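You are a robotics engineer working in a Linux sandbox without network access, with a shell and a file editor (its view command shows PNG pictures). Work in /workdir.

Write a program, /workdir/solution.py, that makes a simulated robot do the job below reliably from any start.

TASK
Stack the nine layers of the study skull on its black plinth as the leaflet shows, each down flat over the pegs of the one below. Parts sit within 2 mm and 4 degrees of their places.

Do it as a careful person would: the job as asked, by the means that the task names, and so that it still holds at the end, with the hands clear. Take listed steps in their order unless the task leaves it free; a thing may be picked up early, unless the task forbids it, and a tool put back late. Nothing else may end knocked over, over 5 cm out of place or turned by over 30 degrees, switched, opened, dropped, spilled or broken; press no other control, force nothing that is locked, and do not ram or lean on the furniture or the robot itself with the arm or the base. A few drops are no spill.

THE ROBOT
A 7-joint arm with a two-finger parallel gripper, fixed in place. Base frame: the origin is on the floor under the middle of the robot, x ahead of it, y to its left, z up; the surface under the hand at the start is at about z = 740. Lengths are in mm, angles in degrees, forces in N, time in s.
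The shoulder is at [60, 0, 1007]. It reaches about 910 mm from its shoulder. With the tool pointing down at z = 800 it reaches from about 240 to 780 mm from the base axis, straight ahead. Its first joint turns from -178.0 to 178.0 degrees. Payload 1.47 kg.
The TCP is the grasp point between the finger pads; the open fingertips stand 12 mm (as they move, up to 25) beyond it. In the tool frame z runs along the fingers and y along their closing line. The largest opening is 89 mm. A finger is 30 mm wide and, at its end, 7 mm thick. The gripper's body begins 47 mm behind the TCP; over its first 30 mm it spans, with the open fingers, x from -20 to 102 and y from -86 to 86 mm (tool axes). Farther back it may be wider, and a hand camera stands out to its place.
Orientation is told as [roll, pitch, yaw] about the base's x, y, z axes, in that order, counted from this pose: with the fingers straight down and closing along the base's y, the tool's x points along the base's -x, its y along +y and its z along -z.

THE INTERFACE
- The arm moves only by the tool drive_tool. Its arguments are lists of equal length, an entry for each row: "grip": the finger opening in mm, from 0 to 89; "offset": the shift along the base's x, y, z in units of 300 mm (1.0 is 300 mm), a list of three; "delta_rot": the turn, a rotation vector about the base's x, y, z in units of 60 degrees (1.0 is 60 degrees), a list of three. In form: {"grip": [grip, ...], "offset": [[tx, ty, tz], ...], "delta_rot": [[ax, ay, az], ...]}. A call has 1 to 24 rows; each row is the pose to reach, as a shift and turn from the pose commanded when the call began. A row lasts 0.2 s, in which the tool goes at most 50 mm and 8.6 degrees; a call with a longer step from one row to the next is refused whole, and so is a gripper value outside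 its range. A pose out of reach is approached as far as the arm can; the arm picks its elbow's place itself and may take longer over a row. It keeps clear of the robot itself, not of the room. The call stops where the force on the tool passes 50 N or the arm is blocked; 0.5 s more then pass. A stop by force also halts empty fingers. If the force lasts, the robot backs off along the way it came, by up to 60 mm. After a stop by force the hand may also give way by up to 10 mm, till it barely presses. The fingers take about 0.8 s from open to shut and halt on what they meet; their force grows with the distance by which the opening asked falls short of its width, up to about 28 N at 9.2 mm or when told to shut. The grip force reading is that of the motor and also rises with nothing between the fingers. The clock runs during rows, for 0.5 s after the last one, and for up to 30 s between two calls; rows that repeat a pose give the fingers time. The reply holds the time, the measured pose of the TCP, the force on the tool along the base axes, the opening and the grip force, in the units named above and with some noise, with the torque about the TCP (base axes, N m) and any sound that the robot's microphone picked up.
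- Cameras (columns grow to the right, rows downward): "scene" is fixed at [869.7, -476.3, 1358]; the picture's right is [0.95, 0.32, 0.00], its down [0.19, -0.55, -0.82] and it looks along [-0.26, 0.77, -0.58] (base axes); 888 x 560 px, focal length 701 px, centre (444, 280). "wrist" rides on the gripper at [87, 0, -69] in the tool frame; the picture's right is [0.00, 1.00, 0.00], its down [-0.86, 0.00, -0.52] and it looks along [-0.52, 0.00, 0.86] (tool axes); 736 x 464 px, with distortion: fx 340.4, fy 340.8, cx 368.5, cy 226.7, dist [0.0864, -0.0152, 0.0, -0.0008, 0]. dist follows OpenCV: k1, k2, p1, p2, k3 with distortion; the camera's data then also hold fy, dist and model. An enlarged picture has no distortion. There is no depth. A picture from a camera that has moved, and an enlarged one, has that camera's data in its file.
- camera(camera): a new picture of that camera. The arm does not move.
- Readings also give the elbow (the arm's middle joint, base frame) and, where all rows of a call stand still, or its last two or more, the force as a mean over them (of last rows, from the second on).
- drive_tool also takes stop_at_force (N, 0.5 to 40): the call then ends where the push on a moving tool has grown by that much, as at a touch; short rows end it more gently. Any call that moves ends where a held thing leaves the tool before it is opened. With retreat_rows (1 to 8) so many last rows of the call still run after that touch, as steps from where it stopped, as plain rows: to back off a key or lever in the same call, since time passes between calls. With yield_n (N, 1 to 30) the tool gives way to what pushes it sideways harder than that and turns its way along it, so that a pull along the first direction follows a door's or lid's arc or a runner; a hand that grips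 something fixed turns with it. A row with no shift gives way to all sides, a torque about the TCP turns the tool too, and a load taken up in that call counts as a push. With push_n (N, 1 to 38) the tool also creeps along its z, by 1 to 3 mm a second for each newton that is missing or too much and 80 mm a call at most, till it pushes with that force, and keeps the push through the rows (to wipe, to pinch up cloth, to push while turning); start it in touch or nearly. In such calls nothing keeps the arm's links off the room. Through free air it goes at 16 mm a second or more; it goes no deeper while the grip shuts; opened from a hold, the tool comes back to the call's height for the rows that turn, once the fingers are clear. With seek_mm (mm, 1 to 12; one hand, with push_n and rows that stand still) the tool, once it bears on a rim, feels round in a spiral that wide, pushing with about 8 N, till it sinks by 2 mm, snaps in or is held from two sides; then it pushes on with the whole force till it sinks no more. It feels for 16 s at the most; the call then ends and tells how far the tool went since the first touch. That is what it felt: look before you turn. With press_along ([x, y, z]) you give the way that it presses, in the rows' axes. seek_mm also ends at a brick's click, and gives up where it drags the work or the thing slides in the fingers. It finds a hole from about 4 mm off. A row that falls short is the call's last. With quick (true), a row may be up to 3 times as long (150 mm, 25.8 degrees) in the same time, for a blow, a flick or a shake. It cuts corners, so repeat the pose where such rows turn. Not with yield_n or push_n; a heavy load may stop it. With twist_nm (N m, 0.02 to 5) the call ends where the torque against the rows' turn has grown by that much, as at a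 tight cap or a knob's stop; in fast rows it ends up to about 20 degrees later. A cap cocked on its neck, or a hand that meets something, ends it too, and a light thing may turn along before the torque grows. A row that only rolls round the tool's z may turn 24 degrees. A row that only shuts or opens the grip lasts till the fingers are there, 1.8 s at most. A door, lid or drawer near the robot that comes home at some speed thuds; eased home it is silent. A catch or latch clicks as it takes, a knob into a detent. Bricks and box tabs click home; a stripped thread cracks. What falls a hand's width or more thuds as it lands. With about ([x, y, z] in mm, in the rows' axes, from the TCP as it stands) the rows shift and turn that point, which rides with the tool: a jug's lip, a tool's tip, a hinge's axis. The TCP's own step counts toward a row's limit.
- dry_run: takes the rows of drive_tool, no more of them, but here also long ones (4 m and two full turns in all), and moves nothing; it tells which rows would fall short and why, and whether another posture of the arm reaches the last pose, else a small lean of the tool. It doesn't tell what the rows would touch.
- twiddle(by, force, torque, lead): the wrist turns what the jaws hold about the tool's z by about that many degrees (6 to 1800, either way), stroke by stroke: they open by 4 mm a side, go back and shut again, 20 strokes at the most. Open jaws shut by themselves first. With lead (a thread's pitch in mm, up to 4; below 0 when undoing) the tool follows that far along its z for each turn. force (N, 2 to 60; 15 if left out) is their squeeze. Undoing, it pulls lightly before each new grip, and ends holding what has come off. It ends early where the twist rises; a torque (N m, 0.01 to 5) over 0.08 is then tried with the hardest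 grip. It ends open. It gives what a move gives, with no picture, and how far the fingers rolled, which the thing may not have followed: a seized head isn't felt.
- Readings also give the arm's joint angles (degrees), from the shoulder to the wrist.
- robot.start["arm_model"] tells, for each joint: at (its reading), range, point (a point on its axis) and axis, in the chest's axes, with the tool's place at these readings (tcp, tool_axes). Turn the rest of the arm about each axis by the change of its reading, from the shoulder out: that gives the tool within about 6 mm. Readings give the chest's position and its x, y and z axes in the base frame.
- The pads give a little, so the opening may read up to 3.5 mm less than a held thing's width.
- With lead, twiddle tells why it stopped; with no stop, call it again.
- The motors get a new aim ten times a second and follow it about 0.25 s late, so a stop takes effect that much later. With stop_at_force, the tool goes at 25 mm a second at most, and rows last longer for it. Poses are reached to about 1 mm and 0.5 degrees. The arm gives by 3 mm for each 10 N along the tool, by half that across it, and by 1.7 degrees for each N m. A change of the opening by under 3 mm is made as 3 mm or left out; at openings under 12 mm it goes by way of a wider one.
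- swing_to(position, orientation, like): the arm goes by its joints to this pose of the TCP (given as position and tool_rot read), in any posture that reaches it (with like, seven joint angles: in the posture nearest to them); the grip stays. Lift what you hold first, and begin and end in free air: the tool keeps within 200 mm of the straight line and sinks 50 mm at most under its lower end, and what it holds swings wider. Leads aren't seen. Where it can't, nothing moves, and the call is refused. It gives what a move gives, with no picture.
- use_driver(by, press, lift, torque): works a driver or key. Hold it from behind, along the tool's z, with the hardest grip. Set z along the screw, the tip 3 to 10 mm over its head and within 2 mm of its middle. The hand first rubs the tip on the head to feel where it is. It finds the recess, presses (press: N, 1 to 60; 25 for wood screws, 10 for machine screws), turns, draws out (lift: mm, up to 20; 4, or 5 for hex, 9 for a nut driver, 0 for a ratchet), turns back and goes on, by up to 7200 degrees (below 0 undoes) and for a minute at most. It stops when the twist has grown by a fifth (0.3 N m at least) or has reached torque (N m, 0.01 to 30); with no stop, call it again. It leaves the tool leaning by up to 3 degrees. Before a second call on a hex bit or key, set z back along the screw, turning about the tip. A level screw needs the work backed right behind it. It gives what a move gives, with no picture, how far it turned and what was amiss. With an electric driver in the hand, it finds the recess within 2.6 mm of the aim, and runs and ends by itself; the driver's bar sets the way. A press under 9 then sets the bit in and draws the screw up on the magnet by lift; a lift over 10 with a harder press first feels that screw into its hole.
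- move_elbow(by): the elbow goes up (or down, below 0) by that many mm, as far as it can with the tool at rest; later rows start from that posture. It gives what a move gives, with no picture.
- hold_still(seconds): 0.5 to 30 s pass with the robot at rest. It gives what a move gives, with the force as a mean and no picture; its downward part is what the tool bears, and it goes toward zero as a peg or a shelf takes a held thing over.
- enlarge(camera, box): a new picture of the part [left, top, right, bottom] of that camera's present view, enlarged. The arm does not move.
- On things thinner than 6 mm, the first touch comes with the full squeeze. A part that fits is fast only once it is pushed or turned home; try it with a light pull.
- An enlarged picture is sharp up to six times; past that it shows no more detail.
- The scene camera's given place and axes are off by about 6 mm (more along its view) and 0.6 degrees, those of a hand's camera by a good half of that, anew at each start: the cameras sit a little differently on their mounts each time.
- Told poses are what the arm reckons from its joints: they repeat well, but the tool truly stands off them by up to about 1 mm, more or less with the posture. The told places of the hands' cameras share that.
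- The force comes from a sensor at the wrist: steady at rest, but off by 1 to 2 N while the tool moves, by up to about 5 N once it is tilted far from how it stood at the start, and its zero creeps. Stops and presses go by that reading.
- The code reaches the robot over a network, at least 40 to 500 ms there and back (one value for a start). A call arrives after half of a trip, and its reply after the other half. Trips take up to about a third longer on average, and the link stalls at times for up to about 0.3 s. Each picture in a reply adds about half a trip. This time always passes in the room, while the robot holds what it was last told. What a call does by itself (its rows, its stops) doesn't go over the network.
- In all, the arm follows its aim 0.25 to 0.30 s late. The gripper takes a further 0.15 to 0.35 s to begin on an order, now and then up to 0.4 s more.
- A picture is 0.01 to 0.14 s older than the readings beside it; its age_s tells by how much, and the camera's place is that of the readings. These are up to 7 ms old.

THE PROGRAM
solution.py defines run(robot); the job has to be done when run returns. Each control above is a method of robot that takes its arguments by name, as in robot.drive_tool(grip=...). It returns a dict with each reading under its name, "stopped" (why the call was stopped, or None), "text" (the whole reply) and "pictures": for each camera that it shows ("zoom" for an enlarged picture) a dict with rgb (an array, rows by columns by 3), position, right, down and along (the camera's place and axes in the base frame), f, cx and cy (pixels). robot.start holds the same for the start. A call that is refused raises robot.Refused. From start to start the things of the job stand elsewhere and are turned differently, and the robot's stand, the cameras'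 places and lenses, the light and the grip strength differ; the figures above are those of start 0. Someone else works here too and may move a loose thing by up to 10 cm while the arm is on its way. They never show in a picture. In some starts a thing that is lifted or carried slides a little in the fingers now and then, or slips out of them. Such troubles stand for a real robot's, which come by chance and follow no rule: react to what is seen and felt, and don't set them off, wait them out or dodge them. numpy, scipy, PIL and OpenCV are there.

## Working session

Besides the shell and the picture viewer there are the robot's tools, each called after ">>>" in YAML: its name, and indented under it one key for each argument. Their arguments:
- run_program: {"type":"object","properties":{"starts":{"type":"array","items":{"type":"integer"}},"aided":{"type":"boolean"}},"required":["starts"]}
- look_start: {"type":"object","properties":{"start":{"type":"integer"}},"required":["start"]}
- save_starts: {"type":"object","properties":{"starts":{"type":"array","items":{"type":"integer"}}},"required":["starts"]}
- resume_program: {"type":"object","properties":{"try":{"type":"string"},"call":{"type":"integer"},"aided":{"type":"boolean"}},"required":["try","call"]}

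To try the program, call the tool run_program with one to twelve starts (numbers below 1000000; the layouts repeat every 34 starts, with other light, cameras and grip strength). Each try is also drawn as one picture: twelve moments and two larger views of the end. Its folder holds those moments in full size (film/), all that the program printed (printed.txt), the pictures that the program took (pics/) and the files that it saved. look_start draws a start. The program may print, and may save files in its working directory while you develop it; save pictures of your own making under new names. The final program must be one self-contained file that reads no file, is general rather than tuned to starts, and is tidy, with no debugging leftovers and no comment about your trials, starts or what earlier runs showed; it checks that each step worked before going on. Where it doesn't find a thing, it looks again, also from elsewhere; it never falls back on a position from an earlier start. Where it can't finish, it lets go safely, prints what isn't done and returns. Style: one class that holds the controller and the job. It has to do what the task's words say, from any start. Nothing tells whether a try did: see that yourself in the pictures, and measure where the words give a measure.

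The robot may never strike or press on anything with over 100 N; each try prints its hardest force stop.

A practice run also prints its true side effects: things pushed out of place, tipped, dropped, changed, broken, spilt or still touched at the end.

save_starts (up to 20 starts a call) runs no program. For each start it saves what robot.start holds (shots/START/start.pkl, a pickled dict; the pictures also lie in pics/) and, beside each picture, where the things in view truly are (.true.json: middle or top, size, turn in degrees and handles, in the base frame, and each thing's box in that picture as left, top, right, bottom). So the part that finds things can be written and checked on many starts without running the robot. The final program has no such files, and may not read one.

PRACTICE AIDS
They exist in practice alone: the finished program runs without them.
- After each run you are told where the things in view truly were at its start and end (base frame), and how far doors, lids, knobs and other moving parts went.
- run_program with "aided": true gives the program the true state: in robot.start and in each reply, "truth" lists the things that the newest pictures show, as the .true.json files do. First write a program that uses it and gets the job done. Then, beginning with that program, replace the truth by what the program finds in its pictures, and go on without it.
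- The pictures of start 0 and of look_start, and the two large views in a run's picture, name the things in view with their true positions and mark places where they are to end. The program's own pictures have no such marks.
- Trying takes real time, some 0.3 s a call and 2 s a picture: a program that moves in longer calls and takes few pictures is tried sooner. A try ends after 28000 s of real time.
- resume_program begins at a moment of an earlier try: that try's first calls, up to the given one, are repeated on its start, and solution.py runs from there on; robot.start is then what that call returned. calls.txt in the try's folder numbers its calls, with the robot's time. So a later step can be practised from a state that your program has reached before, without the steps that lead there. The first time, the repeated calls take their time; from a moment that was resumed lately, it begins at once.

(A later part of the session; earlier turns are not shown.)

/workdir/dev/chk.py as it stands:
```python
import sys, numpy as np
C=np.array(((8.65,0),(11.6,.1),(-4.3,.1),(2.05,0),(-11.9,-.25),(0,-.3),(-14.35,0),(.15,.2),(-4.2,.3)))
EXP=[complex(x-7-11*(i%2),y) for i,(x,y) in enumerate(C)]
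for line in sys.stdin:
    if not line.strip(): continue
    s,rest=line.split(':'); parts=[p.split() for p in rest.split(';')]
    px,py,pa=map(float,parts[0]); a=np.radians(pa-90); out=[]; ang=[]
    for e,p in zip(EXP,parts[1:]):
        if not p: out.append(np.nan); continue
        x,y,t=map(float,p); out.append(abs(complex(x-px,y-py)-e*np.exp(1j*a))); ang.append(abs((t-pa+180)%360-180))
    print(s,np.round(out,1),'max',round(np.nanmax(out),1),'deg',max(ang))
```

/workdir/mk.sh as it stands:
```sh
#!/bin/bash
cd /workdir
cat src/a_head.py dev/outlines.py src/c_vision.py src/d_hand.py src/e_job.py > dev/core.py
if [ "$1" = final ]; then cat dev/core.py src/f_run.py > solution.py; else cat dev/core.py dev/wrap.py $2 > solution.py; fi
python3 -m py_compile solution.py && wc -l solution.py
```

>>> run_program:
  starts: [272,273,274,275,276,277,278,279,280,281,282,283]

```text
start 272: the program ran to its end; ended at 572 s after 266 calls; force stops 0; side effects: none; picture: runs/056_start272/film.png
truly, at the start (base frame, mm): skull plinth middle [637.0, 255.0, 751.0], turned -47.0 degrees; chin layer middle [667.0, 85.0, 757.0], turned -47.0 degrees; lower teeth layer middle [512.0, 467.0, 757.0], turned -58.0 degrees; upper teeth layer middle [873.0, 115.0, 757.0], turned -47.0 degrees; cheek layer middle [796.0, 204.0, 757.0], turned -47.0 degrees; eye layer middle [387.0, 245.0, 757.0], turned 46.0 degrees; brow layer middle [744.0, -4.0, 757.0], turned -47.0 degrees; forehead layer middle [430.0, 593.0, 757.0], turned -23.0 degrees; dome layer middle [215.0, 418.0, 754.0], turned -77.0 degrees; crown layer middle [340.0, 515.0, 762.0], turned 30.0 degrees; skull board middle [392.0, 415.0, 744.0], turned -43.0 degrees
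truly, at the end (base frame, mm): skull plinth middle [638.0, 256.0, 751.0], turned -47.0 degrees; chin layer middle [637.0, 255.0, 765.0], turned -47.0 degrees; lower teeth layer middle [643.0, 260.0, 776.0], turned -47.0 degrees; upper teeth layer middle [646.0, 264.0, 787.0], turned -47.0 degrees; cheek layer middle [650.0, 267.0, 799.0], turned -47.0 degrees; eye layer middle [652.0, 269.0, 810.0], turned -47.0 degrees; brow layer middle [652.0, 268.0, 821.0], turned -47.0 degrees; forehead layer middle [654.0, 270.0, 832.0], turned -47.0 degrees; dome layer middle [651.0, 268.0, 842.0], turned -47.0 degrees; crown layer middle [646.0, 263.0, 860.0], turned -47.0 degrees; layer board middle [771.0, 101.0, 744.0], turned -47.0 degrees; skull leaflet middle [818.0, 498.0, 873.0], turned -40.0 degrees; skull board middle [392.0, 415.0, 744.0], turned -43.0 degrees
Trouble: the forehead layer has slipped out of the fingers.
Trouble: the dome layer has slipped out of the fingers.
All nine layers are stacked.

start 273: the program ran to its end; ended at 568 s after 251 calls; force stops 0; side effects: none; picture: runs/056_start273/film.png
truly, at the start (base frame, mm): skull plinth middle [606.0, 258.0, 751.0], turned 128.0 degrees; chin layer middle [683.0, 75.0, 757.0], turned -44.0 degrees; lower teeth layer middle [493.0, 450.0, 757.0], turned -44.0 degrees; upper teeth layer middle [888.0, 116.0, 757.0], turned -44.0 degrees; cheek layer middle [802.0, 205.0, 757.0], turned 118.0 degrees; eye layer middle [393.0, 293.0, 757.0], turned 122.0 degrees; brow layer middle [753.0, -37.0, 757.0], turned -68.0 degrees; forehead layer middle [425.0, 593.0, 757.0], turned -123.0 degrees; dome layer middle [254.0, 387.0, 756.0], turned -164.0 degrees; crown layer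 middle [357.0, 485.0, 762.0], turned 32.0 degrees; skull board middle [390.0, 430.0, 744.0], turned -44.0 degrees
truly, at the end (base frame, mm): skull plinth middle [606.0, 258.0, 751.0], turned 128.0 degrees; chin layer middle [607.0, 259.0, 765.0], turned 128.0 degrees; lower teeth layer middle [601.0, 254.0, 776.0], turned 129.0 degrees; upper teeth layer middle [597.0, 252.0, 787.0], turned 129.0 degrees; cheek layer middle [593.0, 249.0, 799.0], turned 129.0 degrees; eye layer middle [591.0, 246.0, 810.0], turned 129.0 degrees; brow layer middle [592.0, 247.0, 821.0], turned 129.0 degrees; forehead layer middle [589.0, 245.0, 832.0], turned 129.0 degrees; dome layer middle [591.0, 247.0, 842.0], turned 129.0 degrees; crown layer middle [597.0, 251.0, 860.0], turned 129.0 degrees; layer board middle [787.0, 97.0, 744.0], turned -44.0 degrees; skull leaflet middle [833.0, 479.0, 873.0], turned -43.0 degrees; skull board middle [390.0, 430.0, 744.0], turned -44.0 degrees
All nine layers are stacked.

start 274: the program ran to its end; ended at 664 s after 282 calls; force stops 0; side effects: none; picture: runs/056_start274/film.png
truly, at the start (base frame, mm): skull plinth middle [585.0, 320.0, 751.0], turned -78.0 degrees; chin layer middle [603.0, 93.0, 757.0], turned -45.0 degrees; lower teeth layer middle [477.0, 465.0, 757.0], turned -45.0 degrees; upper teeth layer middle [835.0, 117.0, 757.0], turned 93.0 degrees; cheek layer middle [728.0, 217.0, 757.0], turned -45.0 degrees; eye layer middle [339.0, 318.0, 757.0], turned -124.0 degrees; brow layer middle [684.0, 7.0, 757.0], turned -45.0 degrees; forehead layer middle [456.0, 649.0, 754.0], turned -70.0 degrees; dome layer middle [195.0, 442.0, 755.0], turned 162.0 degrees; crown layer middle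 [277.0, 571.0, 754.0], turned -83.0 degrees; layer board middle [707.0, 113.0, 744.0], turned -45.0 degrees
truly, at the end (base frame, mm): skull plinth middle [585.0, 320.0, 751.0], turned -78.0 degrees; chin layer middle [583.0, 320.0, 765.0], turned -78.0 degrees; lower teeth layer middle [591.0, 321.0, 776.0], turned -78.0 degrees; upper teeth layer middle [595.0, 322.0, 787.0], turned -78.0 degrees; cheek layer middle [600.0, 323.0, 799.0], turned -78.0 degrees; eye layer middle [603.0, 324.0, 810.0], turned -78.0 degrees; brow layer middle [602.0, 324.0, 821.0], turned -78.0 degrees; forehead layer middle [605.0, 324.0, 832.0], turned -78.0 degrees; dome layer middle [602.0, 324.0, 842.0], turned -78.0 degrees; crown layer middle [595.0, 323.0, 860.0], turned -78.0 degrees; skull leaflet middle [756.0, 526.0, 873.0], turned -54.0 degrees; skull board middle [375.0, 445.0, 744.0], turned -45.0 degrees; layer board middle [707.0, 113.0, 744.0], turned -45.0 degrees
Trouble: the fingers did not get hold of the lower teeth layer.
All nine layers are stacked.

start 275: the program ran to its end; ended at 565 s after 259 calls; force stops 0; side effects: none; picture: runs/056_start275/film.png
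truly, at the start (base frame, mm): skull plinth middle [539.0, -184.0, 751.0], turned -10.0 degrees; chin layer middle [394.0, -365.0, 757.0], turned -89.0 degrees; lower teeth layer middle [566.0, -9.0, 757.0], turned -92.0 degrees; upper teeth layer middle [569.0, -479.0, 757.0], turned -89.0 degrees; cheek layer middle [570.0, -361.0, 757.0], turned -89.0 degrees; eye layer middle [373.0, -18.0, 757.0], turned 29.0 degrees; brow layer middle [436.0, -503.0, 757.0], turned -4.0 degrees; forehead layer middle [655.0, 107.0, 757.0], turned -68.0 degrees; dome layer middle [439.0, 135.0, 756.0], turned -1.0 degrees; crown layer middle [529.0, 102.0, 762.0], turned -128.0 degrees; layer board middle [484.0, -422.0, 744.0], turned -89.0 degrees
truly, at the end (base frame, mm): skull plinth middle [539.0, -184.0, 751.0], turned -10.0 degrees; chin layer middle [539.0, -185.0, 765.0], turned -10.0 degrees; lower teeth layer middle [540.0, -177.0, 776.0], turned -10.0 degrees; upper teeth layer middle [541.0, -173.0, 787.0], turned -10.0 degrees; cheek layer middle [542.0, -169.0, 799.0], turned -10.0 degrees; eye layer middle [542.0, -165.0, 810.0], turned -10.0 degrees; brow layer middle [542.0, -166.0, 821.0], turned -10.0 degrees; forehead layer middle [543.0, -163.0, 832.0], turned -10.0 degrees; dome layer middle [542.0, -166.0, 842.0], turned -10.0 degrees; crown layer middle [541.0, -174.0, 860.0], turned -10.0 degrees; skull leaflet middle [839.0, -211.0, 873.0], turned -81.0 degrees; skull board middle [483.0, 53.0, 744.0], turned -92.0 degrees; layer board middle [484.0, -422.0, 744.0], turned -89.0 degrees
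All nine layers are stacked.

start 276: the program ran to its end; ended at 564 s after 278 calls; force stops 0; side effects: none; picture: runs/056_start276/film.png
truly, at the start (base frame, mm): skull plinth middle [519.0, 188.0, 751.0], turned -86.0 degrees; chin layer middle [603.0, 22.0, 757.0], turned -45.0 degrees; lower teeth layer middle [468.0, 398.0, 757.0], turned -45.0 degrees; upper teeth layer middle [808.0, 60.0, 757.0], turned -45.0 degrees; cheek layer middle [728.0, 146.0, 757.0], turned -45.0 degrees; eye layer middle [322.0, 312.0, 757.0], turned 72.0 degrees; brow layer middle [701.0, -55.0, 757.0], turned 119.0 degrees; forehead layer middle [413.0, 532.0, 757.0], turned -105.0 degrees; dome layer middle [193.0, 399.0, 754.0], turned 64.0 degrees; crown layer middle [262.0, 474.0, 759.0], turned -49.0 degrees; layer board middle [707.0, 42.0, 744.0], turned -45.0 degrees
truly, at the end (base frame, mm): skull plinth middle [519.0, 188.0, 751.0], turned -86.0 degrees; chin layer middle [517.0, 188.0, 765.0], turned -85.0 degrees; lower teeth layer middle [525.0, 188.0, 776.0], turned -86.0 degrees; upper teeth layer middle [529.0, 189.0, 787.0], turned -86.0 degrees; cheek layer middle [534.0, 189.0, 799.0], turned -86.0 degrees; eye layer middle [537.0, 190.0, 810.0], turned -86.0 degrees; brow layer middle [536.0, 190.0, 821.0], turned -86.0 degrees; forehead layer middle [539.0, 189.0, 832.0], turned -87.0 degrees; dome layer middle [536.0, 189.0, 842.0], turned -87.0 degrees; crown layer middle [529.0, 188.0, 860.0], turned -87.0 degrees; layer board middle [707.0, 42.0, 744.0], turned -45.0 degrees; skull board middle [365.0, 380.0, 744.0], turned -45.0 degrees
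Trouble: the chin layer has slipped out of the fingers.
Trouble: the lower teeth layer is not seen in the fingers.
Trouble: the dome layer has slipped out of the fingers.
All nine layers are stacked.

start 277: the program ran to its end; ended at 821 s after 331 calls; force stops 0; side effects: none; picture: runs/056_start277/film.png
truly, at the start (base frame, mm): skull plinth middle [632.0, 298.0, 751.0], turned 105.0 degrees; chin layer middle [638.0, 57.0, 757.0], turned -45.0 degrees; lower teeth layer middle [507.0, 433.0, 757.0], turned -48.0 degrees; upper teeth layer middle [893.0, 111.0, 757.0], turned -91.0 degrees; cheek layer middle [763.0, 182.0, 757.0], turned -45.0 degrees; eye layer middle [381.0, 301.0, 757.0], turned 142.0 degrees; brow layer middle [779.0, -16.0, 757.0], turned 97.0 degrees; forehead layer middle [481.0, 592.0, 757.0], turned -1.0 degrees; dome layer middle [310.0, 541.0, 753.0], turned -119.0 degrees; crown layer middle [338.0, 413.0, 762.0], turned 60.0 degrees; skull board middle [404.0, 420.0, 744.0], turned -48.0 degrees; layer board middle [742.0, 78.0, 744.0], turned -45.0 degrees
truly, at the end (base frame, mm): skull plinth middle [632.0, 298.0, 751.0], turned 105.0 degrees; chin layer middle [633.0, 299.0, 765.0], turned 105.0 degrees; lower teeth layer middle [626.0, 297.0, 776.0], turned 105.0 degrees; upper teeth layer middle [621.0, 296.0, 787.0], turned 105.0 degrees; cheek layer middle [617.0, 294.0, 799.0], turned 105.0 degrees; eye layer middle [614.0, 293.0, 810.0], turned 105.0 degrees; brow layer middle [615.0, 293.0, 821.0], turned 105.0 degrees; forehead layer middle [612.0, 293.0, 832.0], turned 105.0 degrees; dome layer middle [615.0, 294.0, 842.0], turned 105.0 degrees; crown layer middle [621.0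, 295.0, 860.0], turned 105.0 degrees; skull leaflet middle [795.0, 470.0, 873.0], turned -47.0 degrees; skull board middle [404.0, 420.0, 744.0], turned -48.0 degrees; layer board middle [742.0, 78.0, 744.0], turned -45.0 degrees
All nine layers are stacked.

start 278: the program ran to its end; ended at 629 s after 296 calls; force stops 0; side effects: none; picture: runs/056_start278/film.png
truly, at the start (base frame, mm): skull plinth middle [469.0, -123.0, 751.0], turned -93.0 degrees; chin layer middle [392.0, -261.0, 757.0], turned -90.0 degrees; lower teeth layer middle [585.0, 82.0, 757.0], turned 149.0 degrees; upper teeth layer middle [592.0, -402.0, 757.0], turned 2.0 degrees; cheek layer middle [568.0, -261.0, 757.0], turned -90.0 degrees; eye layer middle [393.0, 67.0, 757.0], turned -65.0 degrees; brow layer middle [388.0, -379.0, 757.0], turned -90.0 degrees; forehead layer middle [593.0, 265.0, 757.0], turned 108.0 degrees; dome layer middle [352.0, 213.0, 756.0], turned -88.0 degrees; crown layer middle [356.0, 307.0, 754.0], turned 130.0 degrees; skull board middle [475.0, 157.0, 744.0], turned -88.0 degrees; layer board middle [480.0, -320.0, 744.0], turned -90.0 degrees; skull leaflet middle [827.0, -56.0, 873.0], turned -96.0 degrees
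truly, at the end (base frame, mm): skull plinth middle [468.0, -124.0, 751.0], turned -93.0 degrees; chin layer middle [467.0, -123.0, 765.0], turned -93.0 degrees; lower teeth layer middle [474.0, -124.0, 776.0], turned -93.0 degrees; upper teeth layer middle [479.0, -124.0, 787.0], turned -93.0 degrees; cheek layer middle [484.0, -124.0, 799.0], turned -93.0 degrees; eye layer middle [487.0, -124.0, 810.0], turned -93.0 degrees; brow layer middle [486.0, -124.0, 821.0], turned -93.0 degrees; forehead layer middle [489.0, -125.0, 832.0], turned -93.0 degrees; dome layer middle [486.0, -125.0, 842.0], turned -93.0 degrees; crown layer middle [479.0, -124.0, 860.0], turned -93.0 degrees; layer board middle [480.0, -320.0, 744.0], turned -90.0 degrees; skull board middle [475.0, 157.0, 744.0], turned -88.0 degrees; skull leaflet middle [827.0, -56.0, 873.0], turned -96.0 degrees
Trouble: the lower teeth layer has slipped out of the fingers.
Trouble: the brow layer has slipped out of the fingers.
Trouble: the brow layer has slipped out of the fingers.
Trouble: the crown layer has slipped out of the fingers.
All nine layers are stacked.

start 279: the program ran to its end; ended at 586 s after 284 calls; force stops 0; side effects: none; picture: runs/056_start279/film.png
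truly, at the start (base frame, mm): skull plinth middle [500.0, -203.0, 751.0], turned -103.0 degrees; chin layer middle [387.0, -369.0, 757.0], turned -89.0 degrees; lower teeth layer middle [587.0, -32.0, 757.0], turned -144.0 degrees; upper teeth layer middle [593.0, -512.0, 757.0], turned 145.0 degrees; cheek layer middle [563.0, -367.0, 757.0], turned -89.0 degrees; eye layer middle [362.0, -26.0, 757.0], turned 151.0 degrees; brow layer middle [384.0, -487.0, 757.0], turned -89.0 degrees; forehead layer middle [581.0, 186.0, 755.0], turned -78.0 degrees; dome layer middle [333.0, 107.0, 756.0], turned -90.0 degrees; crown layer middle [362.0, 210.0, 754.0], turned -130.0 degrees; skull board middle [455.0, 48.0, 744.0], turned -90.0 degrees; skull leaflet middle [790.0, -163.0, 873.0], turned -87.0 degrees; layer board middle [476.0, -427.0, 744.0], turned -89.0 degrees
truly, at the end (base frame, mm): skull plinth middle [500.0, -203.0, 751.0], turned -103.0 degrees; chin layer middle [498.0, -203.0, 765.0], turned -103.0 degrees; lower teeth layer middle [506.0, -204.0, 776.0], turned -103.0 degrees; upper teeth layer middle [510.0, -205.0, 787.0], turned -103.0 degrees; cheek layer middle [515.0, -206.0, 799.0], turned -103.0 degrees; eye layer middle [518.0, -207.0, 810.0], turned -104.0 degrees; brow layer middle [517.0, -207.0, 821.0], turned -104.0 degrees; forehead layer middle [520.0, -208.0, 832.0], turned -104.0 degrees; dome layer middle [517.0, -207.0, 842.0], turned -104.0 degrees; crown layer middle [510.0, -206.0, 860.0], turned -104.0 degrees; skull leaflet middle [790.0, -163.0, 873.0], turned -87.0 degrees; layer board middle [476.0, -427.0, 744.0], turned -89.0 degrees; skull board middle [455.0, 48.0, 744.0], turned -90.0 degrees
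Trouble: the brow layer has slipped out of the fingers.
All nine layers are stacked.

start 280: the program ran to its end; ended at 642 s after 269 calls; force stops 0; side effects: none; picture: runs/056_start280/film.png
truly, at the start (base frame, mm): skull plinth middle [512.0, -102.0, 751.0], turned -74.0 degrees; chin layer middle [365.0, -265.0, 757.0], turned -91.0 degrees; lower teeth layer middle [513.0, 81.0, 757.0], turned 100.0 degrees; upper teeth layer middle [535.0, -387.0, 757.0], turned -91.0 degrees; cheek layer middle [541.0, -269.0, 757.0], turned -91.0 degrees; eye layer middle [311.0, 88.0, 757.0], turned 24.0 degrees; brow layer middle [339.0, -380.0, 757.0], turned 77.0 degrees; forehead layer middle [629.0, 230.0, 754.0], turned -20.0 degrees; dome layer middle [303.0, 236.0, 756.0], turned -93.0 degrees; crown layer middle [400.0, 266.0, 762.0], turned 74.0 degrees; layer board middle [452.0, -326.0, 744.0], turned -91.0 degrees; skull leaflet middle [786.0, -84.0, 873.0], turned -88.0 degrees
truly, at the end (base frame, mm): skull plinth middle [512.0, -102.0, 751.0], turned -74.0 degrees; chin layer middle [511.0, -102.0, 765.0], turned -74.0 degrees; lower teeth layer middle [519.0, -100.0, 776.0], turned -74.0 degrees; upper teeth layer middle [524.0, -98.0, 787.0], turned -74.0 degrees; cheek layer middle [528.0, -97.0, 799.0], turned -74.0 degrees; eye layer middle [531.0, -96.0, 810.0], turned -74.0 degrees; brow layer middle [530.0, -96.0, 821.0], turned -74.0 degrees; forehead layer middle [533.0, -95.0, 832.0], turned -74.0 degrees; dome layer middle [530.0, -96.0, 842.0], turned -74.0 degrees; crown layer middle [523.0, -99.0, 860.0], turned -74.0 degrees; skull leaflet middle [786.0, -84.0, 873.0], turned -88.0 degrees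; layer board middle [452.0, -326.0, 744.0], turned -91.0 degrees; skull board middle [421.0, 169.0, 744.0], turned -93.0 degrees
All nine layers are stacked.

start 281: the program ran to its end; ended at 569 s after 229 calls; force stops 0; side effects: none; picture: runs/056_start281/film.png
truly, at the start (base frame, mm): skull plinth middle [480.0, -231.0, 751.0], turned 169.0 degrees; chin layer middle [392.0, -411.0, 757.0], turned -90.0 degrees; lower teeth layer middle [610.0, -69.0, 757.0], turned -80.0 degrees; upper teeth layer middle [548.0, -561.0, 757.0], turned -160.0 degrees; cheek layer middle [568.0, -411.0, 757.0], turned -90.0 degrees; eye layer middle [392.0, -59.0, 757.0], turned -90.0 degrees; brow layer middle [383.0, -548.0, 757.0], turned 129.0 degrees; forehead layer middle [613.0, 118.0, 757.0], turned 134.0 degrees; dome layer middle [358.0, 59.0, 756.0], turned -90.0 degrees; crown layer middle [489.0, 151.0, 754.0], turned -68.0 degrees; layer board middle [480.0, -470.0, 744.0], turned -90.0 degrees; skull board middle [480.0, 0.0, 744.0], turned -90.0 degrees; skull leaflet middle [807.0, -144.0, 873.0], turned -91.0 degrees
truly, at the end (base frame, mm): skull plinth middle [480.0, -231.0, 751.0], turned 169.0 degrees; chin layer middle [480.0, -229.0, 765.0], turned 169.0 degrees; lower teeth layer middle [479.0, -237.0, 776.0], turned 169.0 degrees; upper teeth layer middle [478.0, -242.0, 787.0], turned 169.0 degrees; cheek layer middle [477.0, -246.0, 799.0], turned 169.0 degrees; eye layer middle [477.0, -249.0, 810.0], turned 169.0 degrees; brow layer middle [477.0, -248.0, 821.0], turned 169.0 degrees; forehead layer middle [476.0, -251.0, 832.0], turned 169.0 degrees; dome layer middle [476.0, -248.0, 842.0], turned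 169.0 degrees; crown layer middle [478.0, -242.0, 860.0], turned 169.0 degrees; skull board middle [480.0, 0.0, 744.0], turned -90.0 degrees; layer board middle [480.0, -470.0, 744.0], turned -90.0 degrees; skull leaflet middle [807.0, -144.0, 873.0], turned -91.0 degrees
All nine layers are stacked.

start 282: the program ran to its end; ended at 562 s after 262 calls; force stops 0; side effects: none; picture: runs/056_start282/film.png
truly, at the start (base frame, mm): skull plinth middle [575.0, -91.0, 751.0], turned 117.0 degrees; chin layer middle [396.0, -264.0, 757.0], turned -93.0 degrees; lower teeth layer middle [625.0, 78.0, 757.0], turned -89.0 degrees; upper teeth layer middle [565.0, -408.0, 757.0], turned 60.0 degrees; cheek layer middle [571.0, -273.0, 757.0], turned -93.0 degrees; eye layer middle [387.0, 84.0, 757.0], turned 68.0 degrees; brow layer middle [392.0, -405.0, 757.0], turned -83.0 degrees; forehead layer middle [594.0, 246.0, 757.0], turned 103.0 degrees; dome layer middle [351.0, 288.0, 754.0], turned -8.0 degrees; crown layer middle [475.0, 257.0, 762.0], turned -93.0 degrees; layer board middle [481.0, -328.0, 744.0], turned -93.0 degrees
truly, at the end (base frame, mm): skull plinth middle [575.0, -91.0, 751.0], turned 117.0 degrees; chin layer middle [576.0, -90.0, 765.0], turned 117.0 degrees; lower teeth layer middle [569.0, -94.0, 776.0], turned 117.0 degrees; upper teeth layer middle [565.0, -96.0, 787.0], turned 117.0 degrees; cheek layer middle [561.0, -98.0, 799.0], turned 117.0 degrees; eye layer middle [558.0, -100.0, 810.0], turned 117.0 degrees; brow layer middle [559.0, -99.0, 821.0], turned 117.0 degrees; forehead layer middle [556.0, -101.0, 832.0], turned 117.0 degrees; dome layer middle [559.0, -99.0, 842.0],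 turned 117.0 degrees; crown layer middle [565.0, -96.0, 860.0], turned 117.0 degrees; skull leaflet middle [828.0, -106.0, 873.0], turned -84.0 degrees; layer board middle [481.0, -328.0, 744.0], turned -93.0 degrees; skull board middle [480.0, 147.0, 744.0], turned -90.0 degrees
All nine layers are stacked.

start 283: the program ran to its end; ended at 656 s after 308 calls; force stops 1, the hardest at 50 N; side effects: none; picture: runs/056_start283/film.png
truly, at the start (base frame, mm): skull plinth middle [446.0, -168.0, 751.0], turned -89.0 degrees; chin layer middle [365.0, -377.0, 757.0], turned -88.0 degrees; lower teeth layer middle [581.0, 5.0, 757.0], turned 89.0 degrees; upper teeth layer middle [542.0, -511.0, 757.0], turned -49.0 degrees; cheek layer middle [541.0, -373.0, 757.0], turned -88.0 degrees; eye layer middle [369.0, -19.0, 757.0], turned 43.0 degrees; brow layer middle [334.0, -492.0, 757.0], turned 85.0 degrees; forehead layer middle [550.0, 193.0, 754.0], turned -115.0 degrees; dome layer middle [308.0, 109.0, 756.0], turned -90.0 degrees; crown layer middle [359.0, 210.0, 754.0], turned -135.0 degrees; skull board middle [430.0, 50.0, 744.0], turned -90.0 degrees; skull leaflet middle [794.0, -199.0, 873.0], turned -93.0 degrees
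truly, at the end (base frame, mm): skull plinth middle [446.0, -169.0, 751.0], turned -89.0 degrees; chin layer middle [444.0, -169.0, 765.0], turned -90.0 degrees; lower teeth layer middle [452.0, -169.0, 776.0], turned -90.0 degrees; upper teeth layer middle [456.0, -169.0, 787.0], turned -90.0 degrees; cheek layer middle [461.0, -169.0, 799.0], turned -90.0 degrees; eye layer middle [463.0, -169.0, 810.0], turned -90.0 degrees; brow layer middle [462.0, -170.0, 821.0], turned -90.0 degrees; forehead layer middle [465.0, -170.0, 832.0], turned -91.0 degrees; dome layer middle [461.0, -170.0, 842.0], turned -91.0 degrees; crown layer middle [456.0, -169.0, 863.0], turned -97.0 degrees; skull board middle [430.0, 50.0, 744.0], turned -90.0 degrees; layer board middle [454.0, -434.0, 744.0], turned -88.0 degrees; skull leaflet middle [794.0, -199.0, 873.0], turned -93.0 degrees
Trouble: the arm did not get to its goal (stopped in row 5: the force on the tool passed its limit at 50 N (the readings are from after the stop); the commanded pose is now the measured one).
Trouble: the dome layer has slipped out of the fingers.
Trouble: the dome layer has slipped out of the fingers.
All nine layers are stacked.
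```

```bash
cd /workdir && python3 dev/chk.py <<'E'
272: 638 256 -47;637 255 -47;643 260 -47;646 264 -47;650 267 -47;652 269 -47;652 268 -47;654 270 -47;651 268 -47;646 263 -47
273: 606 258 128;607 259 128;601 254 129;597 252 129;593 249 129;591 246 129;592 247 129;589 245 129;591 247 129;597 251 129
274: 585 320 -78;583 320 -78;591 321 -78;595 322 -78;600 323 -78;603 324 -78;602 324 -78;605 324 -78;602 324 -78;595 323 -78
275: 539 -184 -10;539 -185 -10;540 -177 -10;541 -173 -10;542 -169 -10;542 -165 -10;542 -166 -10;543 -163 -10;542 -166 -10;541 -174 -10
276: 519 188 -86;517 188 -85;525 188 -86;529 189 -86;534 189 -86;537 190 -86;536 190 -86;539 189 -87;536 189 -87;529 188 -87
277: 632 298 105;633 299 105;626 297 105;621 296 105;617 294 105;614 293 105;615 293 105;612 293 105;615 294 105;621 295 105
278: 468 -124 -93;467 -123 -93;474 -124 -93;479 -124 -93;484 -124 -93;487 -124 -93;486 -124 -93;489 -125 -93;486 -125 -93;479 -124 -93
279: 500 -203 -103;498 -203 -103;506 -204 -103;510 -205 -103;515 -206 -103;518 -207 -104;517 -207 -104;520 -208 -104;517 -207 -104;510 -206 -104
280: 512 -102 -74;511 -102 -74;519 -100 -74;524 -98 -74;528 -97 -74;531 -96 -74;530 -96 -74;533 -95 -74;530 -96 -74;523 -99 -74
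281: 480 -231 169;480 -229 169;479 -237 169;478 -242 169;477 -246 169;477 -249 169;477 -248 169;476 -251 169;476 -248 169;478 -242 169
282: 575 -91 117;576 -90 117;569 -94 117;565 -96 117;561 -98 117;558 -100 117;559 -99 117;556 -101 117;559 -99 117;565 -96 117
283: 446 -169 -89;444 -169 -90;452 -169 -90;456 -169 -90;461 -169 -90;463 -169 -90;462 -170 -90;465 -170 -91;461 -170 -91;456 -169 -97
E
cat tr.sh; ls runs/056_start283 runs/056_start283/pics | head -120; tail -60 runs/056_start283/calls.txt | cut -c1-260
```

```text
272 [0.2 0.4 0.5 0.4 0.4 1.2 0.7 0.2 0.6] max 1.2 deg 0.0
273 [0.3 0.2 0.9 0.9 0.3 0.3 0.2 0.8 0.3] max 0.9 deg 1.0
274 [0.5 0.4 1.1 0.7 0.5 0.5 1.  0.7 1.4] max 1.4 deg 0.0
275 [0.7 0.7 0.1 0.7 0.3 0.3 0.3 0.5 1. ] max 1.0 deg 0.0
276 [0.4 0.5 1.3 0.9 0.9 1.  1.4 0.8 1.3] max 1.4 deg 1.0
277 [0.8 0.6 0.8 0.4 0.2 0.3 0.8 0.5 0.4] max 0.8 deg 0.0
278 [1.1 0.6 0.7 0.8 0.7 0.6 0.3 0.2 0.9] max 1.1 deg 0.0
279 [0.5 0.6 1.2 0.8 0.5 0.7 0.8 0.4 0.9] max 1.2 deg 1.0
280 [0.7 0.9 1.5 0.9 1.1 1.1 1.2 1.5 0.3] max 1.5 deg 0.0
281 [0.5 0.4 0.3 0.7 0.7 0.7 1.  0.6 0.4] max 1.0 deg 0.0
282 [0.5 0.3 0.1 0.3 0.3 0.4 0.3 0.1 0.2] max 0.5 deg 0.0
283 [0.4 0.4 1.3 1.  2.  2.6 2.7 3.1 1.2] max 3.1 deg 8.0
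#!/bin/bash
# tr.sh RUN_start : trace without the plain calls
grep -v "^   \." /workdir/runs/$1/trace.txt | cut -c1-${2:-170}
runs/056_start283:
calls.txt
film
film.png
pics
printed.txt
solution.py

runs/056_start283/pics:
000_scene.json
000_scene.png
000_wrist.json
000_wrist.png
011_zoom.json
011_zoom.png
014_zoom.json
014_zoom.png
016_zoom.json
016_zoom.png
019_zoom.json
019_zoom.png
022_zoom.json
022_zoom.png
026_zoom.json
026_zoom.png
030_zoom.json
030_zoom.png
033_zoom.json
033_zoom.png
035_zoom.json
035_zoom.png
038_zoom.json
038_zoom.png
042_zoom.json
042_zoom.png
045_zoom.json
045_zoom.png
049_zoom.json
049_zoom.png
052_zoom.json
052_zoom.png
060_zoom.json
060_zoom.png
061_zoom.json
061_zoom.png
063_zoom.json
063_zoom.png
077_zoom.json
077_zoom.png
080_zoom.json
080_zoom.png
096_zoom.json
096_zoom.png
105_zoom.json
105_zoom.png
106_zoom.json
106_zoom.png
108_zoom.json
108_zoom.png
118_zoom.json
118_zoom.png
121_zoom.json
121_zoom.png
128_zoom.json
128_zoom.png
129_zoom.json
129_zoom.png
131_zoom.json
131_zoom.png
141_zoom.json
141_zoom.png
143_zoom.json
143_zoom.png
155_zoom.json
155_zoom.png
157_zoom.json
157_zoom.png
164_zoom.json
164_zoom.png
165_zoom.json
165_zoom.png
167_zoom.json
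167_zoom.png
178_zoom.json
178_zoom.png
182_zoom.json
182_zoom.png
190_zoom.json
190_zoom.png
191_zoom.json
191_zoom.png
193_zoom.json
193_zoom.png
204_zoom.json
204_zoom.png
207_zoom.json
207_zoom.png
215_zoom.json
215_zoom.png
216_zoom.json
216_zoom.png
218_zoom.json
218_zoom.png
229_zoom.json
229_zoom.png
232_zoom.json
232_zoom.png
239_zoom.json
239_zoom.png
240_zoom.json
240_zoom.png
242_zoom.json
242_zoom.png
255_zoom.json
255_zoom.png
262_zoom.json
262_zoom.png
263_zoom.json
263_zoom.png
265_zoom.json
249 529.4 s enlarge
250 531.0 s drive_tool
251 534.7 s drive_tool
252 536.1 s drive_tool
253 538.0 s drive_tool
254 539.7 s drive_tool
255 541.2 s drive_tool
256 543.0 s drive_tool
257 546.3 s drive_tool
258 548.5 s swing_to
259 552.1 s drive_tool
260 552.2 s enlarge
261 555.5 s drive_tool
262 555.6 s enlarge
263 557.2 s drive_tool
264 560.9 s drive_tool
265 562.1 s drive_tool
266 564.0 s drive_tool
267 567.0 s drive_tool
268 567.2 s enlarge
269 567.4 s enlarge
270 569.6 s drive_tool
271 569.7 s enlarge
272 571.3 s drive_tool
273 574.7 s drive_tool
274 579.8 s drive_tool
275 583.4 s drive_tool
276 585.0 s drive_tool
277 587.3 s drive_tool
278 588.7 s drive_tool
279 590.6 s drive_tool
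280 592.9 s drive_tool
281 593.0 s enlarge
282 598.2 s drive_tool
283 600.5 s drive_tool
284 600.6 s enlarge
285 602.4 s drive_tool
286 606.1 s drive_tool
287 607.6 s drive_tool
288 609.4 s drive_tool
289 614.5 s drive_tool
290 615.5 s drive_tool
291 615.7 s enlarge
292 615.9 s enlarge
293 618.0 s drive_tool
294 620.7 s drive_tool
295 625.7 s drive_tool
296 627.0 s drive_tool
297 632.0 s drive_tool
298 636.3 s drive_tool
299 638.0 s drive_tool
300 640.2 s drive_tool
301 641.7 s drive_tool
302 643.6 s drive_tool
303 645.6 s drive_tool
304 645.8 s enlarge
305 650.9 s drive_tool
306 654.2 s drive_tool
307 654.3 s enlarge
308 656.3 s drive_tool
```

View /workdir/runs/056_start283/film.png

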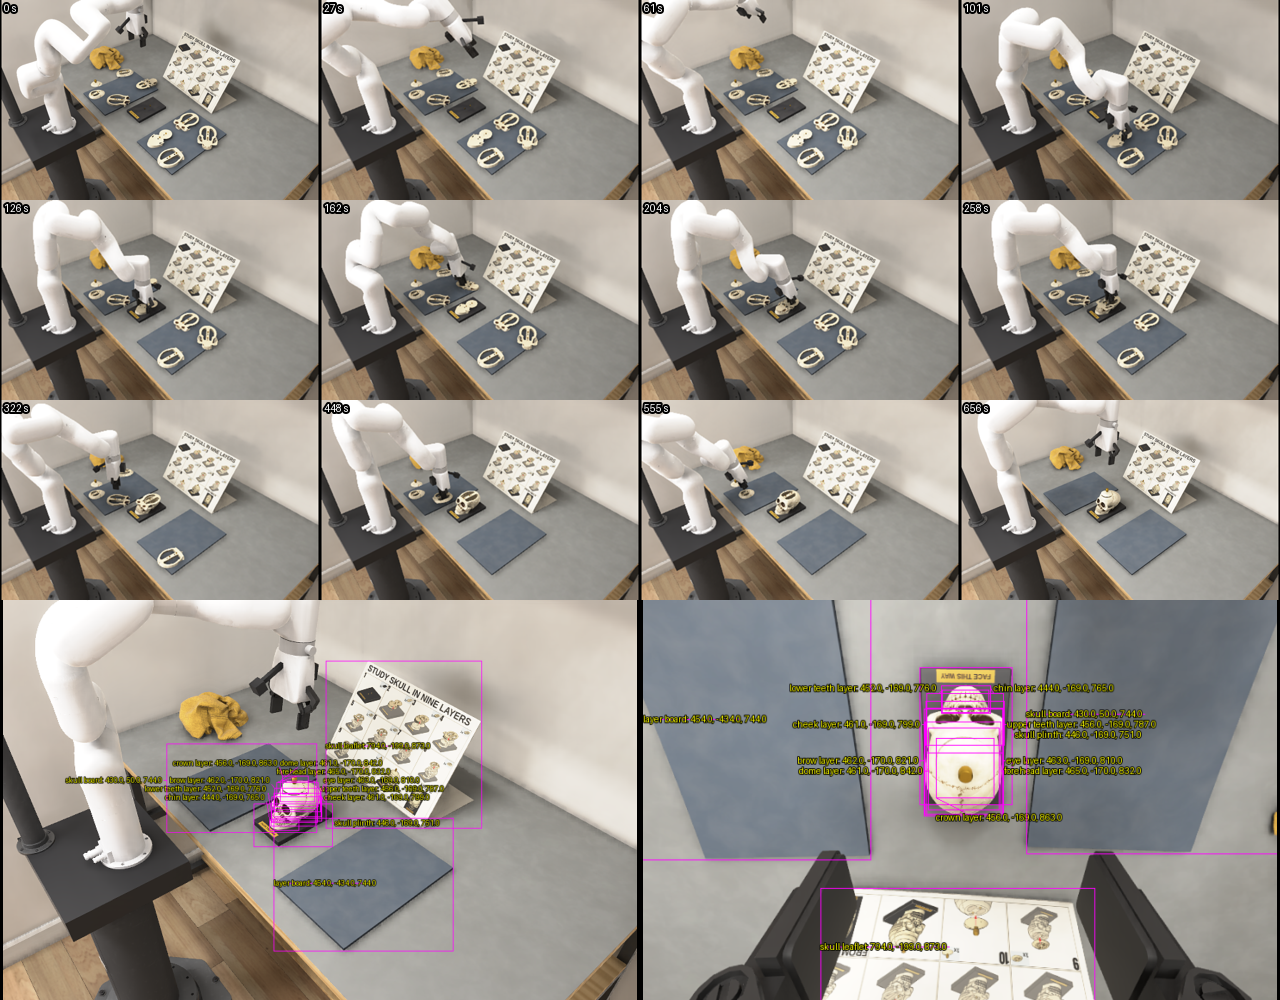

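```bash
cd /workdir && ls runs/056_start283/pics/*.png | tail -22 | xargs -n1 basename | tr '\n' ' '; cat dev/sheet.py; cat dev/wrap.py
```

```text
239_zoom.png 240_zoom.png 242_zoom.png 255_zoom.png 262_zoom.png 263_zoom.png 265_zoom.png 276_zoom.png 278_zoom.png 290_zoom.png 292_zoom.png 303_zoom.png 306_zoom.png 312_zoom.png 313_zoom.png 315_zoom.png 326_zoom.png 329_zoom.png 336_zoom.png 337_zoom.png 350_zoom.png 354_zoom.png import sys,json,glob,numpy as np,cv2
d=sys.argv[1]; a,b=int(sys.argv[2]),int(sys.argv[3]); cols=int(sys.argv[4]) if len(sys.argv)>4 else 6
fs=[f for f in glob.glob(f'/workdir/runs/{d}/pics/*.png') if a<=int(f.split('/')[-1].split('_')[0])<=b]
fs.sort(key=lambda f:int(f.split('/')[-1].split('_')[0]))
W=1800//cols; H=W*2//3; T=[]
for f in fs:
    im=cv2.imread(f); s=min(W/im.shape[1],H/im.shape[0]); im=cv2.resize(im,None,fx=s,fy=s,interpolation=cv2.INTER_AREA)[:H,:W]
    t=np.zeros((H,W,3),np.uint8); t[:im.shape[0],:im.shape[1]]=im; cv2.putText(t,f.split('/')[-1][:-4],(3,16),0,0.55,(0,0,255),2); T.append(t)
while len(T)%cols: T.append(np.zeros((H,W,3),np.uint8))
cv2.imwrite('/workdir/a.png',np.vstack([np.hstack(T[i:i+cols]) for i in range(0,len(T),cols)])); print(len(fs))


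# ---------------- practice-only logging
import pickle, time, traceback
CX={'chin':9.2,'lower teeth':12.5,'upper teeth':-3.5,'cheek':2.9,'eye':-12.1,'brow':.4,'forehead':-14.1,'dome':.4,'crown':-4.2,'plinth':7}
def wrap(a): return (a+180)%360-180
def pstr(T): return str(np.round(T[:3,3],2).tolist())+str(np.round(turn_of(T),2).tolist())
class Spy:
    def __init__(s,robot): s.r=robot; s.start=robot.start; s.Refused=robot.Refused; s.f=open('trace.txt','w'); s.truth={}; s.pic=None; s.n=0
    def log(s,*a): print(*a,file=s.f); s.f.flush()
    def __getattr__(s,k):
        def call(**kw):
            r=getattr(s.r,k)(**kw); s.n+=1
            if 'position' in r and k!='camera':
                extra=[l for l in r['text'].split('\n') if l.split(':')[0] not in ('clock','position','tool_rot','force','wrist_torque','gripper_width','finger_force','joint angles','elbow','chest position','chest axes',"joints allow a turn about the tool's z of")]
                s.log('   .',s.n,k[:5],len(kw.get('grip',[])),r['clock'],r['position'],r['tool_rot'],'F',r['force'],'w',r['gripper_width'],'ff',r['finger_force'],'q',[round(q) for q in r["joint angles"]],r['stopped'] or '',' '.join(extra)[:200])
            else: s.pic=list(r['pictures'].values())[0]
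            t=r.get('truth')
            if t:
                for x in (t['things'] if isinstance(t,dict) else t):
                    n=x['name'].replace(' layer','').replace('skull ','')
                    if n in CX:
                        o=s.truth.get(n)
                        if o and (np.abs(np.subtract(o['centre'],x['centre'])).max()>1.5) and not (s.job.held and s.job.held.name==n): s.log('   T moved',n,o['centre'],o.get('yaw'),'->',x['centre'],x.get('yaw'),x.get('tilt'))
                        s.truth[n]=x
            return r
        return call
class Dev(SkullStacker):
    rec=[]
    def match(s,view,name,guess,*a,**k):
        f=super().match(view,name,guess,*a,**k)
        who=traceback.extract_stack()[-2].name
        if who=='locate' and not f and s.rec and s.rec[-1].get('n')==s.robot.n: return f
        s.rec.append(dict(n=s.robot.n,who=who,name=name,guess=guess,a=a,k=k,pic=cv2.imencode('.png',s.robot.pic['rgb'])[1],f=view.f,centre=view.centre,camera=view.camera,free=cv2.imencode('.png',view.free)[1],tool=s.tool,found=f and f.pose,truth=dict(s.robot.truth),width=s.width))
        s.robot.log(' M',len(s.rec)-1,who,name,'NONE' if not f else f'sup {f.support:.2f} sc {f.score:.2f} vs guess {pstr(inverse(guess)@f.pose)} z {f.pose[2,3]:.2f} tilt {tilt_of(f.pose):.2f}')
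        return f
    def calibrate(s):
        super().calibrate(); s.robot.log('MOUNT',pstr(s.mount_error))
    def calibrate_height(s):
        super().calibrate_height(); s.robot.log('MOUNT',pstr(s.mount_error))
    def nudge(s,name):
        s.robot.log('NUDGE',name); s.offs.append('N'); p=s.pegs.copy(); super().nudge(name); s.robot.log(' nudged by',pstr(inverse(p)@s.pegs))
    def pick_out(s,view,best,middle):
        super().pick_out(view,best,middle); s.robot.log('SURVEY',{k[:5]:round(float(v),2) for k,v in best.items()})
    def pick(s,name,**k):
        s.robot.log('PICK',name); return super().pick(name,**k)
    def approach(s,name,d):
        h=super().approach(name,d); s.robot.log(' HOLD x',h.x,'pitch',round(tilt_of(h.tool)),'open',h.opening,'cost',round(h.cost,1),'firm',h.firm,'direct',h.direct,'r/roll',s.polar(s.places[name]@h.tool)[[1,5]].round()); return h
    def seek_holes(s): super().seek_holes(); s.offs.append('S'); s.robot.log('SEEK',[l for l in s.reply['text'].split('\n') if 'went since' in l],s.reply['stopped'])
    def let_go(s):
        n=s.robot.n; name=s.held.name; super().let_go()
        if s.robot.n>n+4: print('HANG',name,s.robot.n-n)
    def set_aside(s): s.robot.log('SET ASIDE'); super().set_aside()
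    def locate(s,name): s.robot.log('LOCATE',name); super().locate(name); s.robot.log(' located',pstr(s.places[name]))
    def find_stack(s): s.robot.log('FIND STACK'); super().find_stack()
    def clear_hand(s): s.robot.log('TROUBLE'); super().clear_hand()
    def find_leaflet(s): super().find_leaflet(); s.robot.log('LEAFLET',pstr(s.places['leaflet']) if 'leaflet' in s.places else 'NONE')
    def is_seated(s,name):
        r=super().is_seated(name); s.robot.log(' SEATED',name,r,pstr(s.offset)); s.offs.append(s.offset[:2,3].round(1).tolist()); return r
    offs=[]
    def seen_offset(s,view,name):
        o=super().seen_offset(view,name)
        if name=='crown': s.robot.log(' ENDVIEW',o is None or pstr(o),s.polar(s.tool).round()); s.offs.append('?' if o is None else tuple(o[:2,3].round(1).tolist()))
        return o
    def drive(s,rows,**k):
        super().drive(rows,**k)
        if not s.reply['stopped'] and len(rows)>2 and rows[-1] is rows[-2]: s.robot.log('   e',pstr(frame(s.tool[:3,:3]@rows[-1][:3,:3].T,(s.tool-rows[-1])[:3,3])))
    def wiggle_down(s): z=s.tool[2,3]; super().wiggle_down(); s.robot.log('PRESS',round(z-s.tool[2,3],1)); s.offs.append('P')
    def circle_in(s,c): t=s.tool; super().circle_in(c); s.robot.log('CIRCLE from',np.round((t-c)[:2,3],2),'ends',np.round((s.tool-c)[:2,3],2),'F',s.reply['force'])
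    def confirm_seat(s,name):
        super().confirm_seat(name)
        if s.robot.truth:
            s.robot.camera(camera='scene'); s.rec.append(dict(who='state',name=name,offset=s.offset,tool=s.tool,plinth=s.places['plinth'],truth=dict(s.robot.truth)))
    def feel_down(s,goal,force):
        g=super().feel_down(goal,force); s.robot.log(' feel_down left',round(g,2),'xy',np.round((s.tool-goal)[:2,3],2)); return g
def run(robot):
    spy=Spy(robot); d=Dev(spy); spy.job=d; t0=time.time()
    try:
        d.work()
        if spy.truth:
            spy.camera(camera='scene'); T=spy.truth; p=T['plinth']; C=dict(zip(LAYERS,((8.65,0),(11.6,.1),(-4.3,.1),(2.05,0),(-11.9,-.25),(0,-.3),(-14.35,0),(.15,.2),(-4.2,.3)))); Z=(765,776,787,799,810,821,832,842,860)
            P=shift(*p['centre'][:2])@spin(z=p['yaw']-90)@shift(-7); e=[]
            for i,n in enumerate(LAYERS):
                q=(P@seat(i)@shift(*C[n]))[:2,3]; e.append((round(float(np.linalg.norm(q-T[n]['centre'][:2])),1),round(T[n]['centre'][2]-Z[i]),round(wrap(T[n]['yaw']-p['yaw']))))
            print('END err',str(e).replace(', ',','))
    except Exception: traceback.print_exc()
    finally:
        pickle.dump(d.rec,open('rec.pkl','wb')); print('real',round(time.time()-t0),'calls',spy.n,'clock',d.reply['clock'],'offsets',str(d.offs).replace(', ',','))
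```

```bash
cd /workdir && python3 dev/sheet.py 056_start283 276 354 4
```

```text
15
```

View /workdir/a.png

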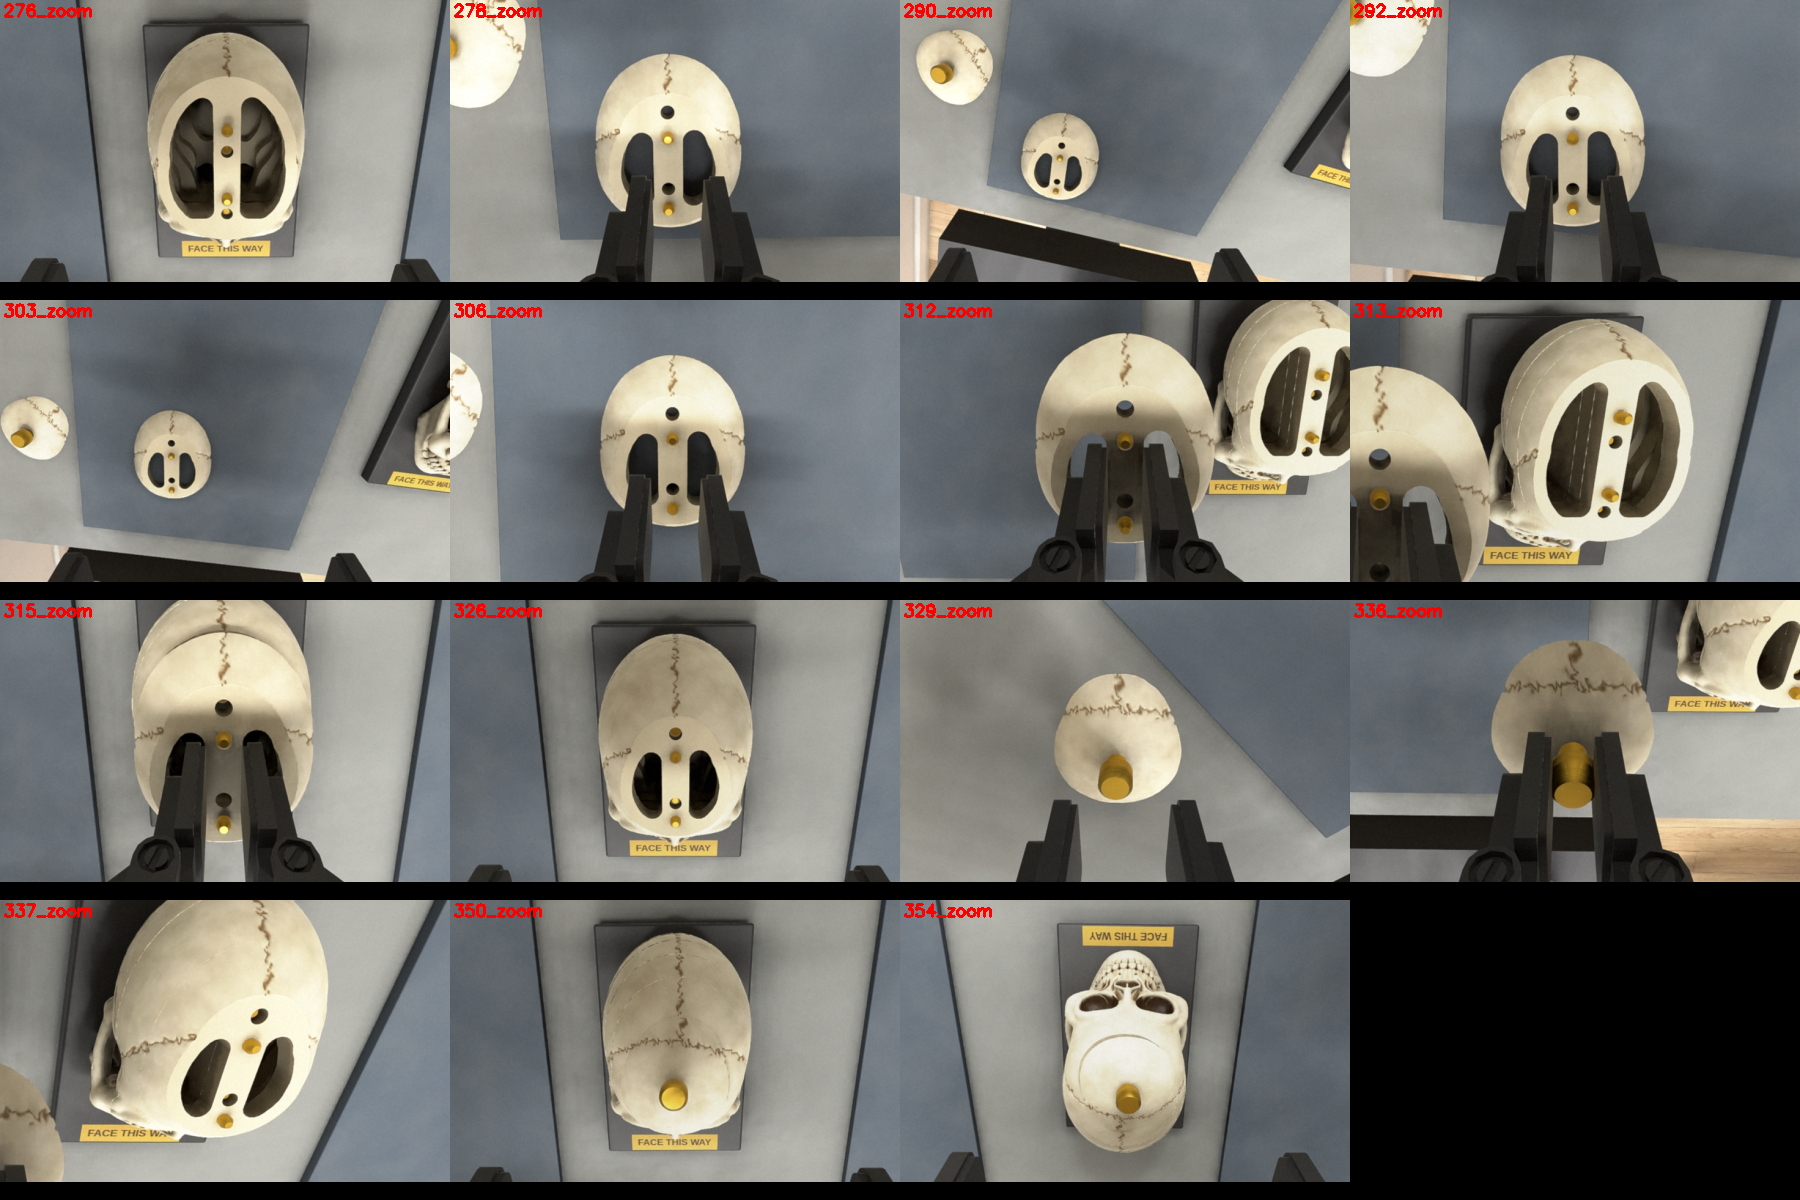

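```bash
cd /workdir && python3 dev/sheet.py 056_start283 336 354 2 && ./mk.sh
```

```text
4
1329 solution.py
```

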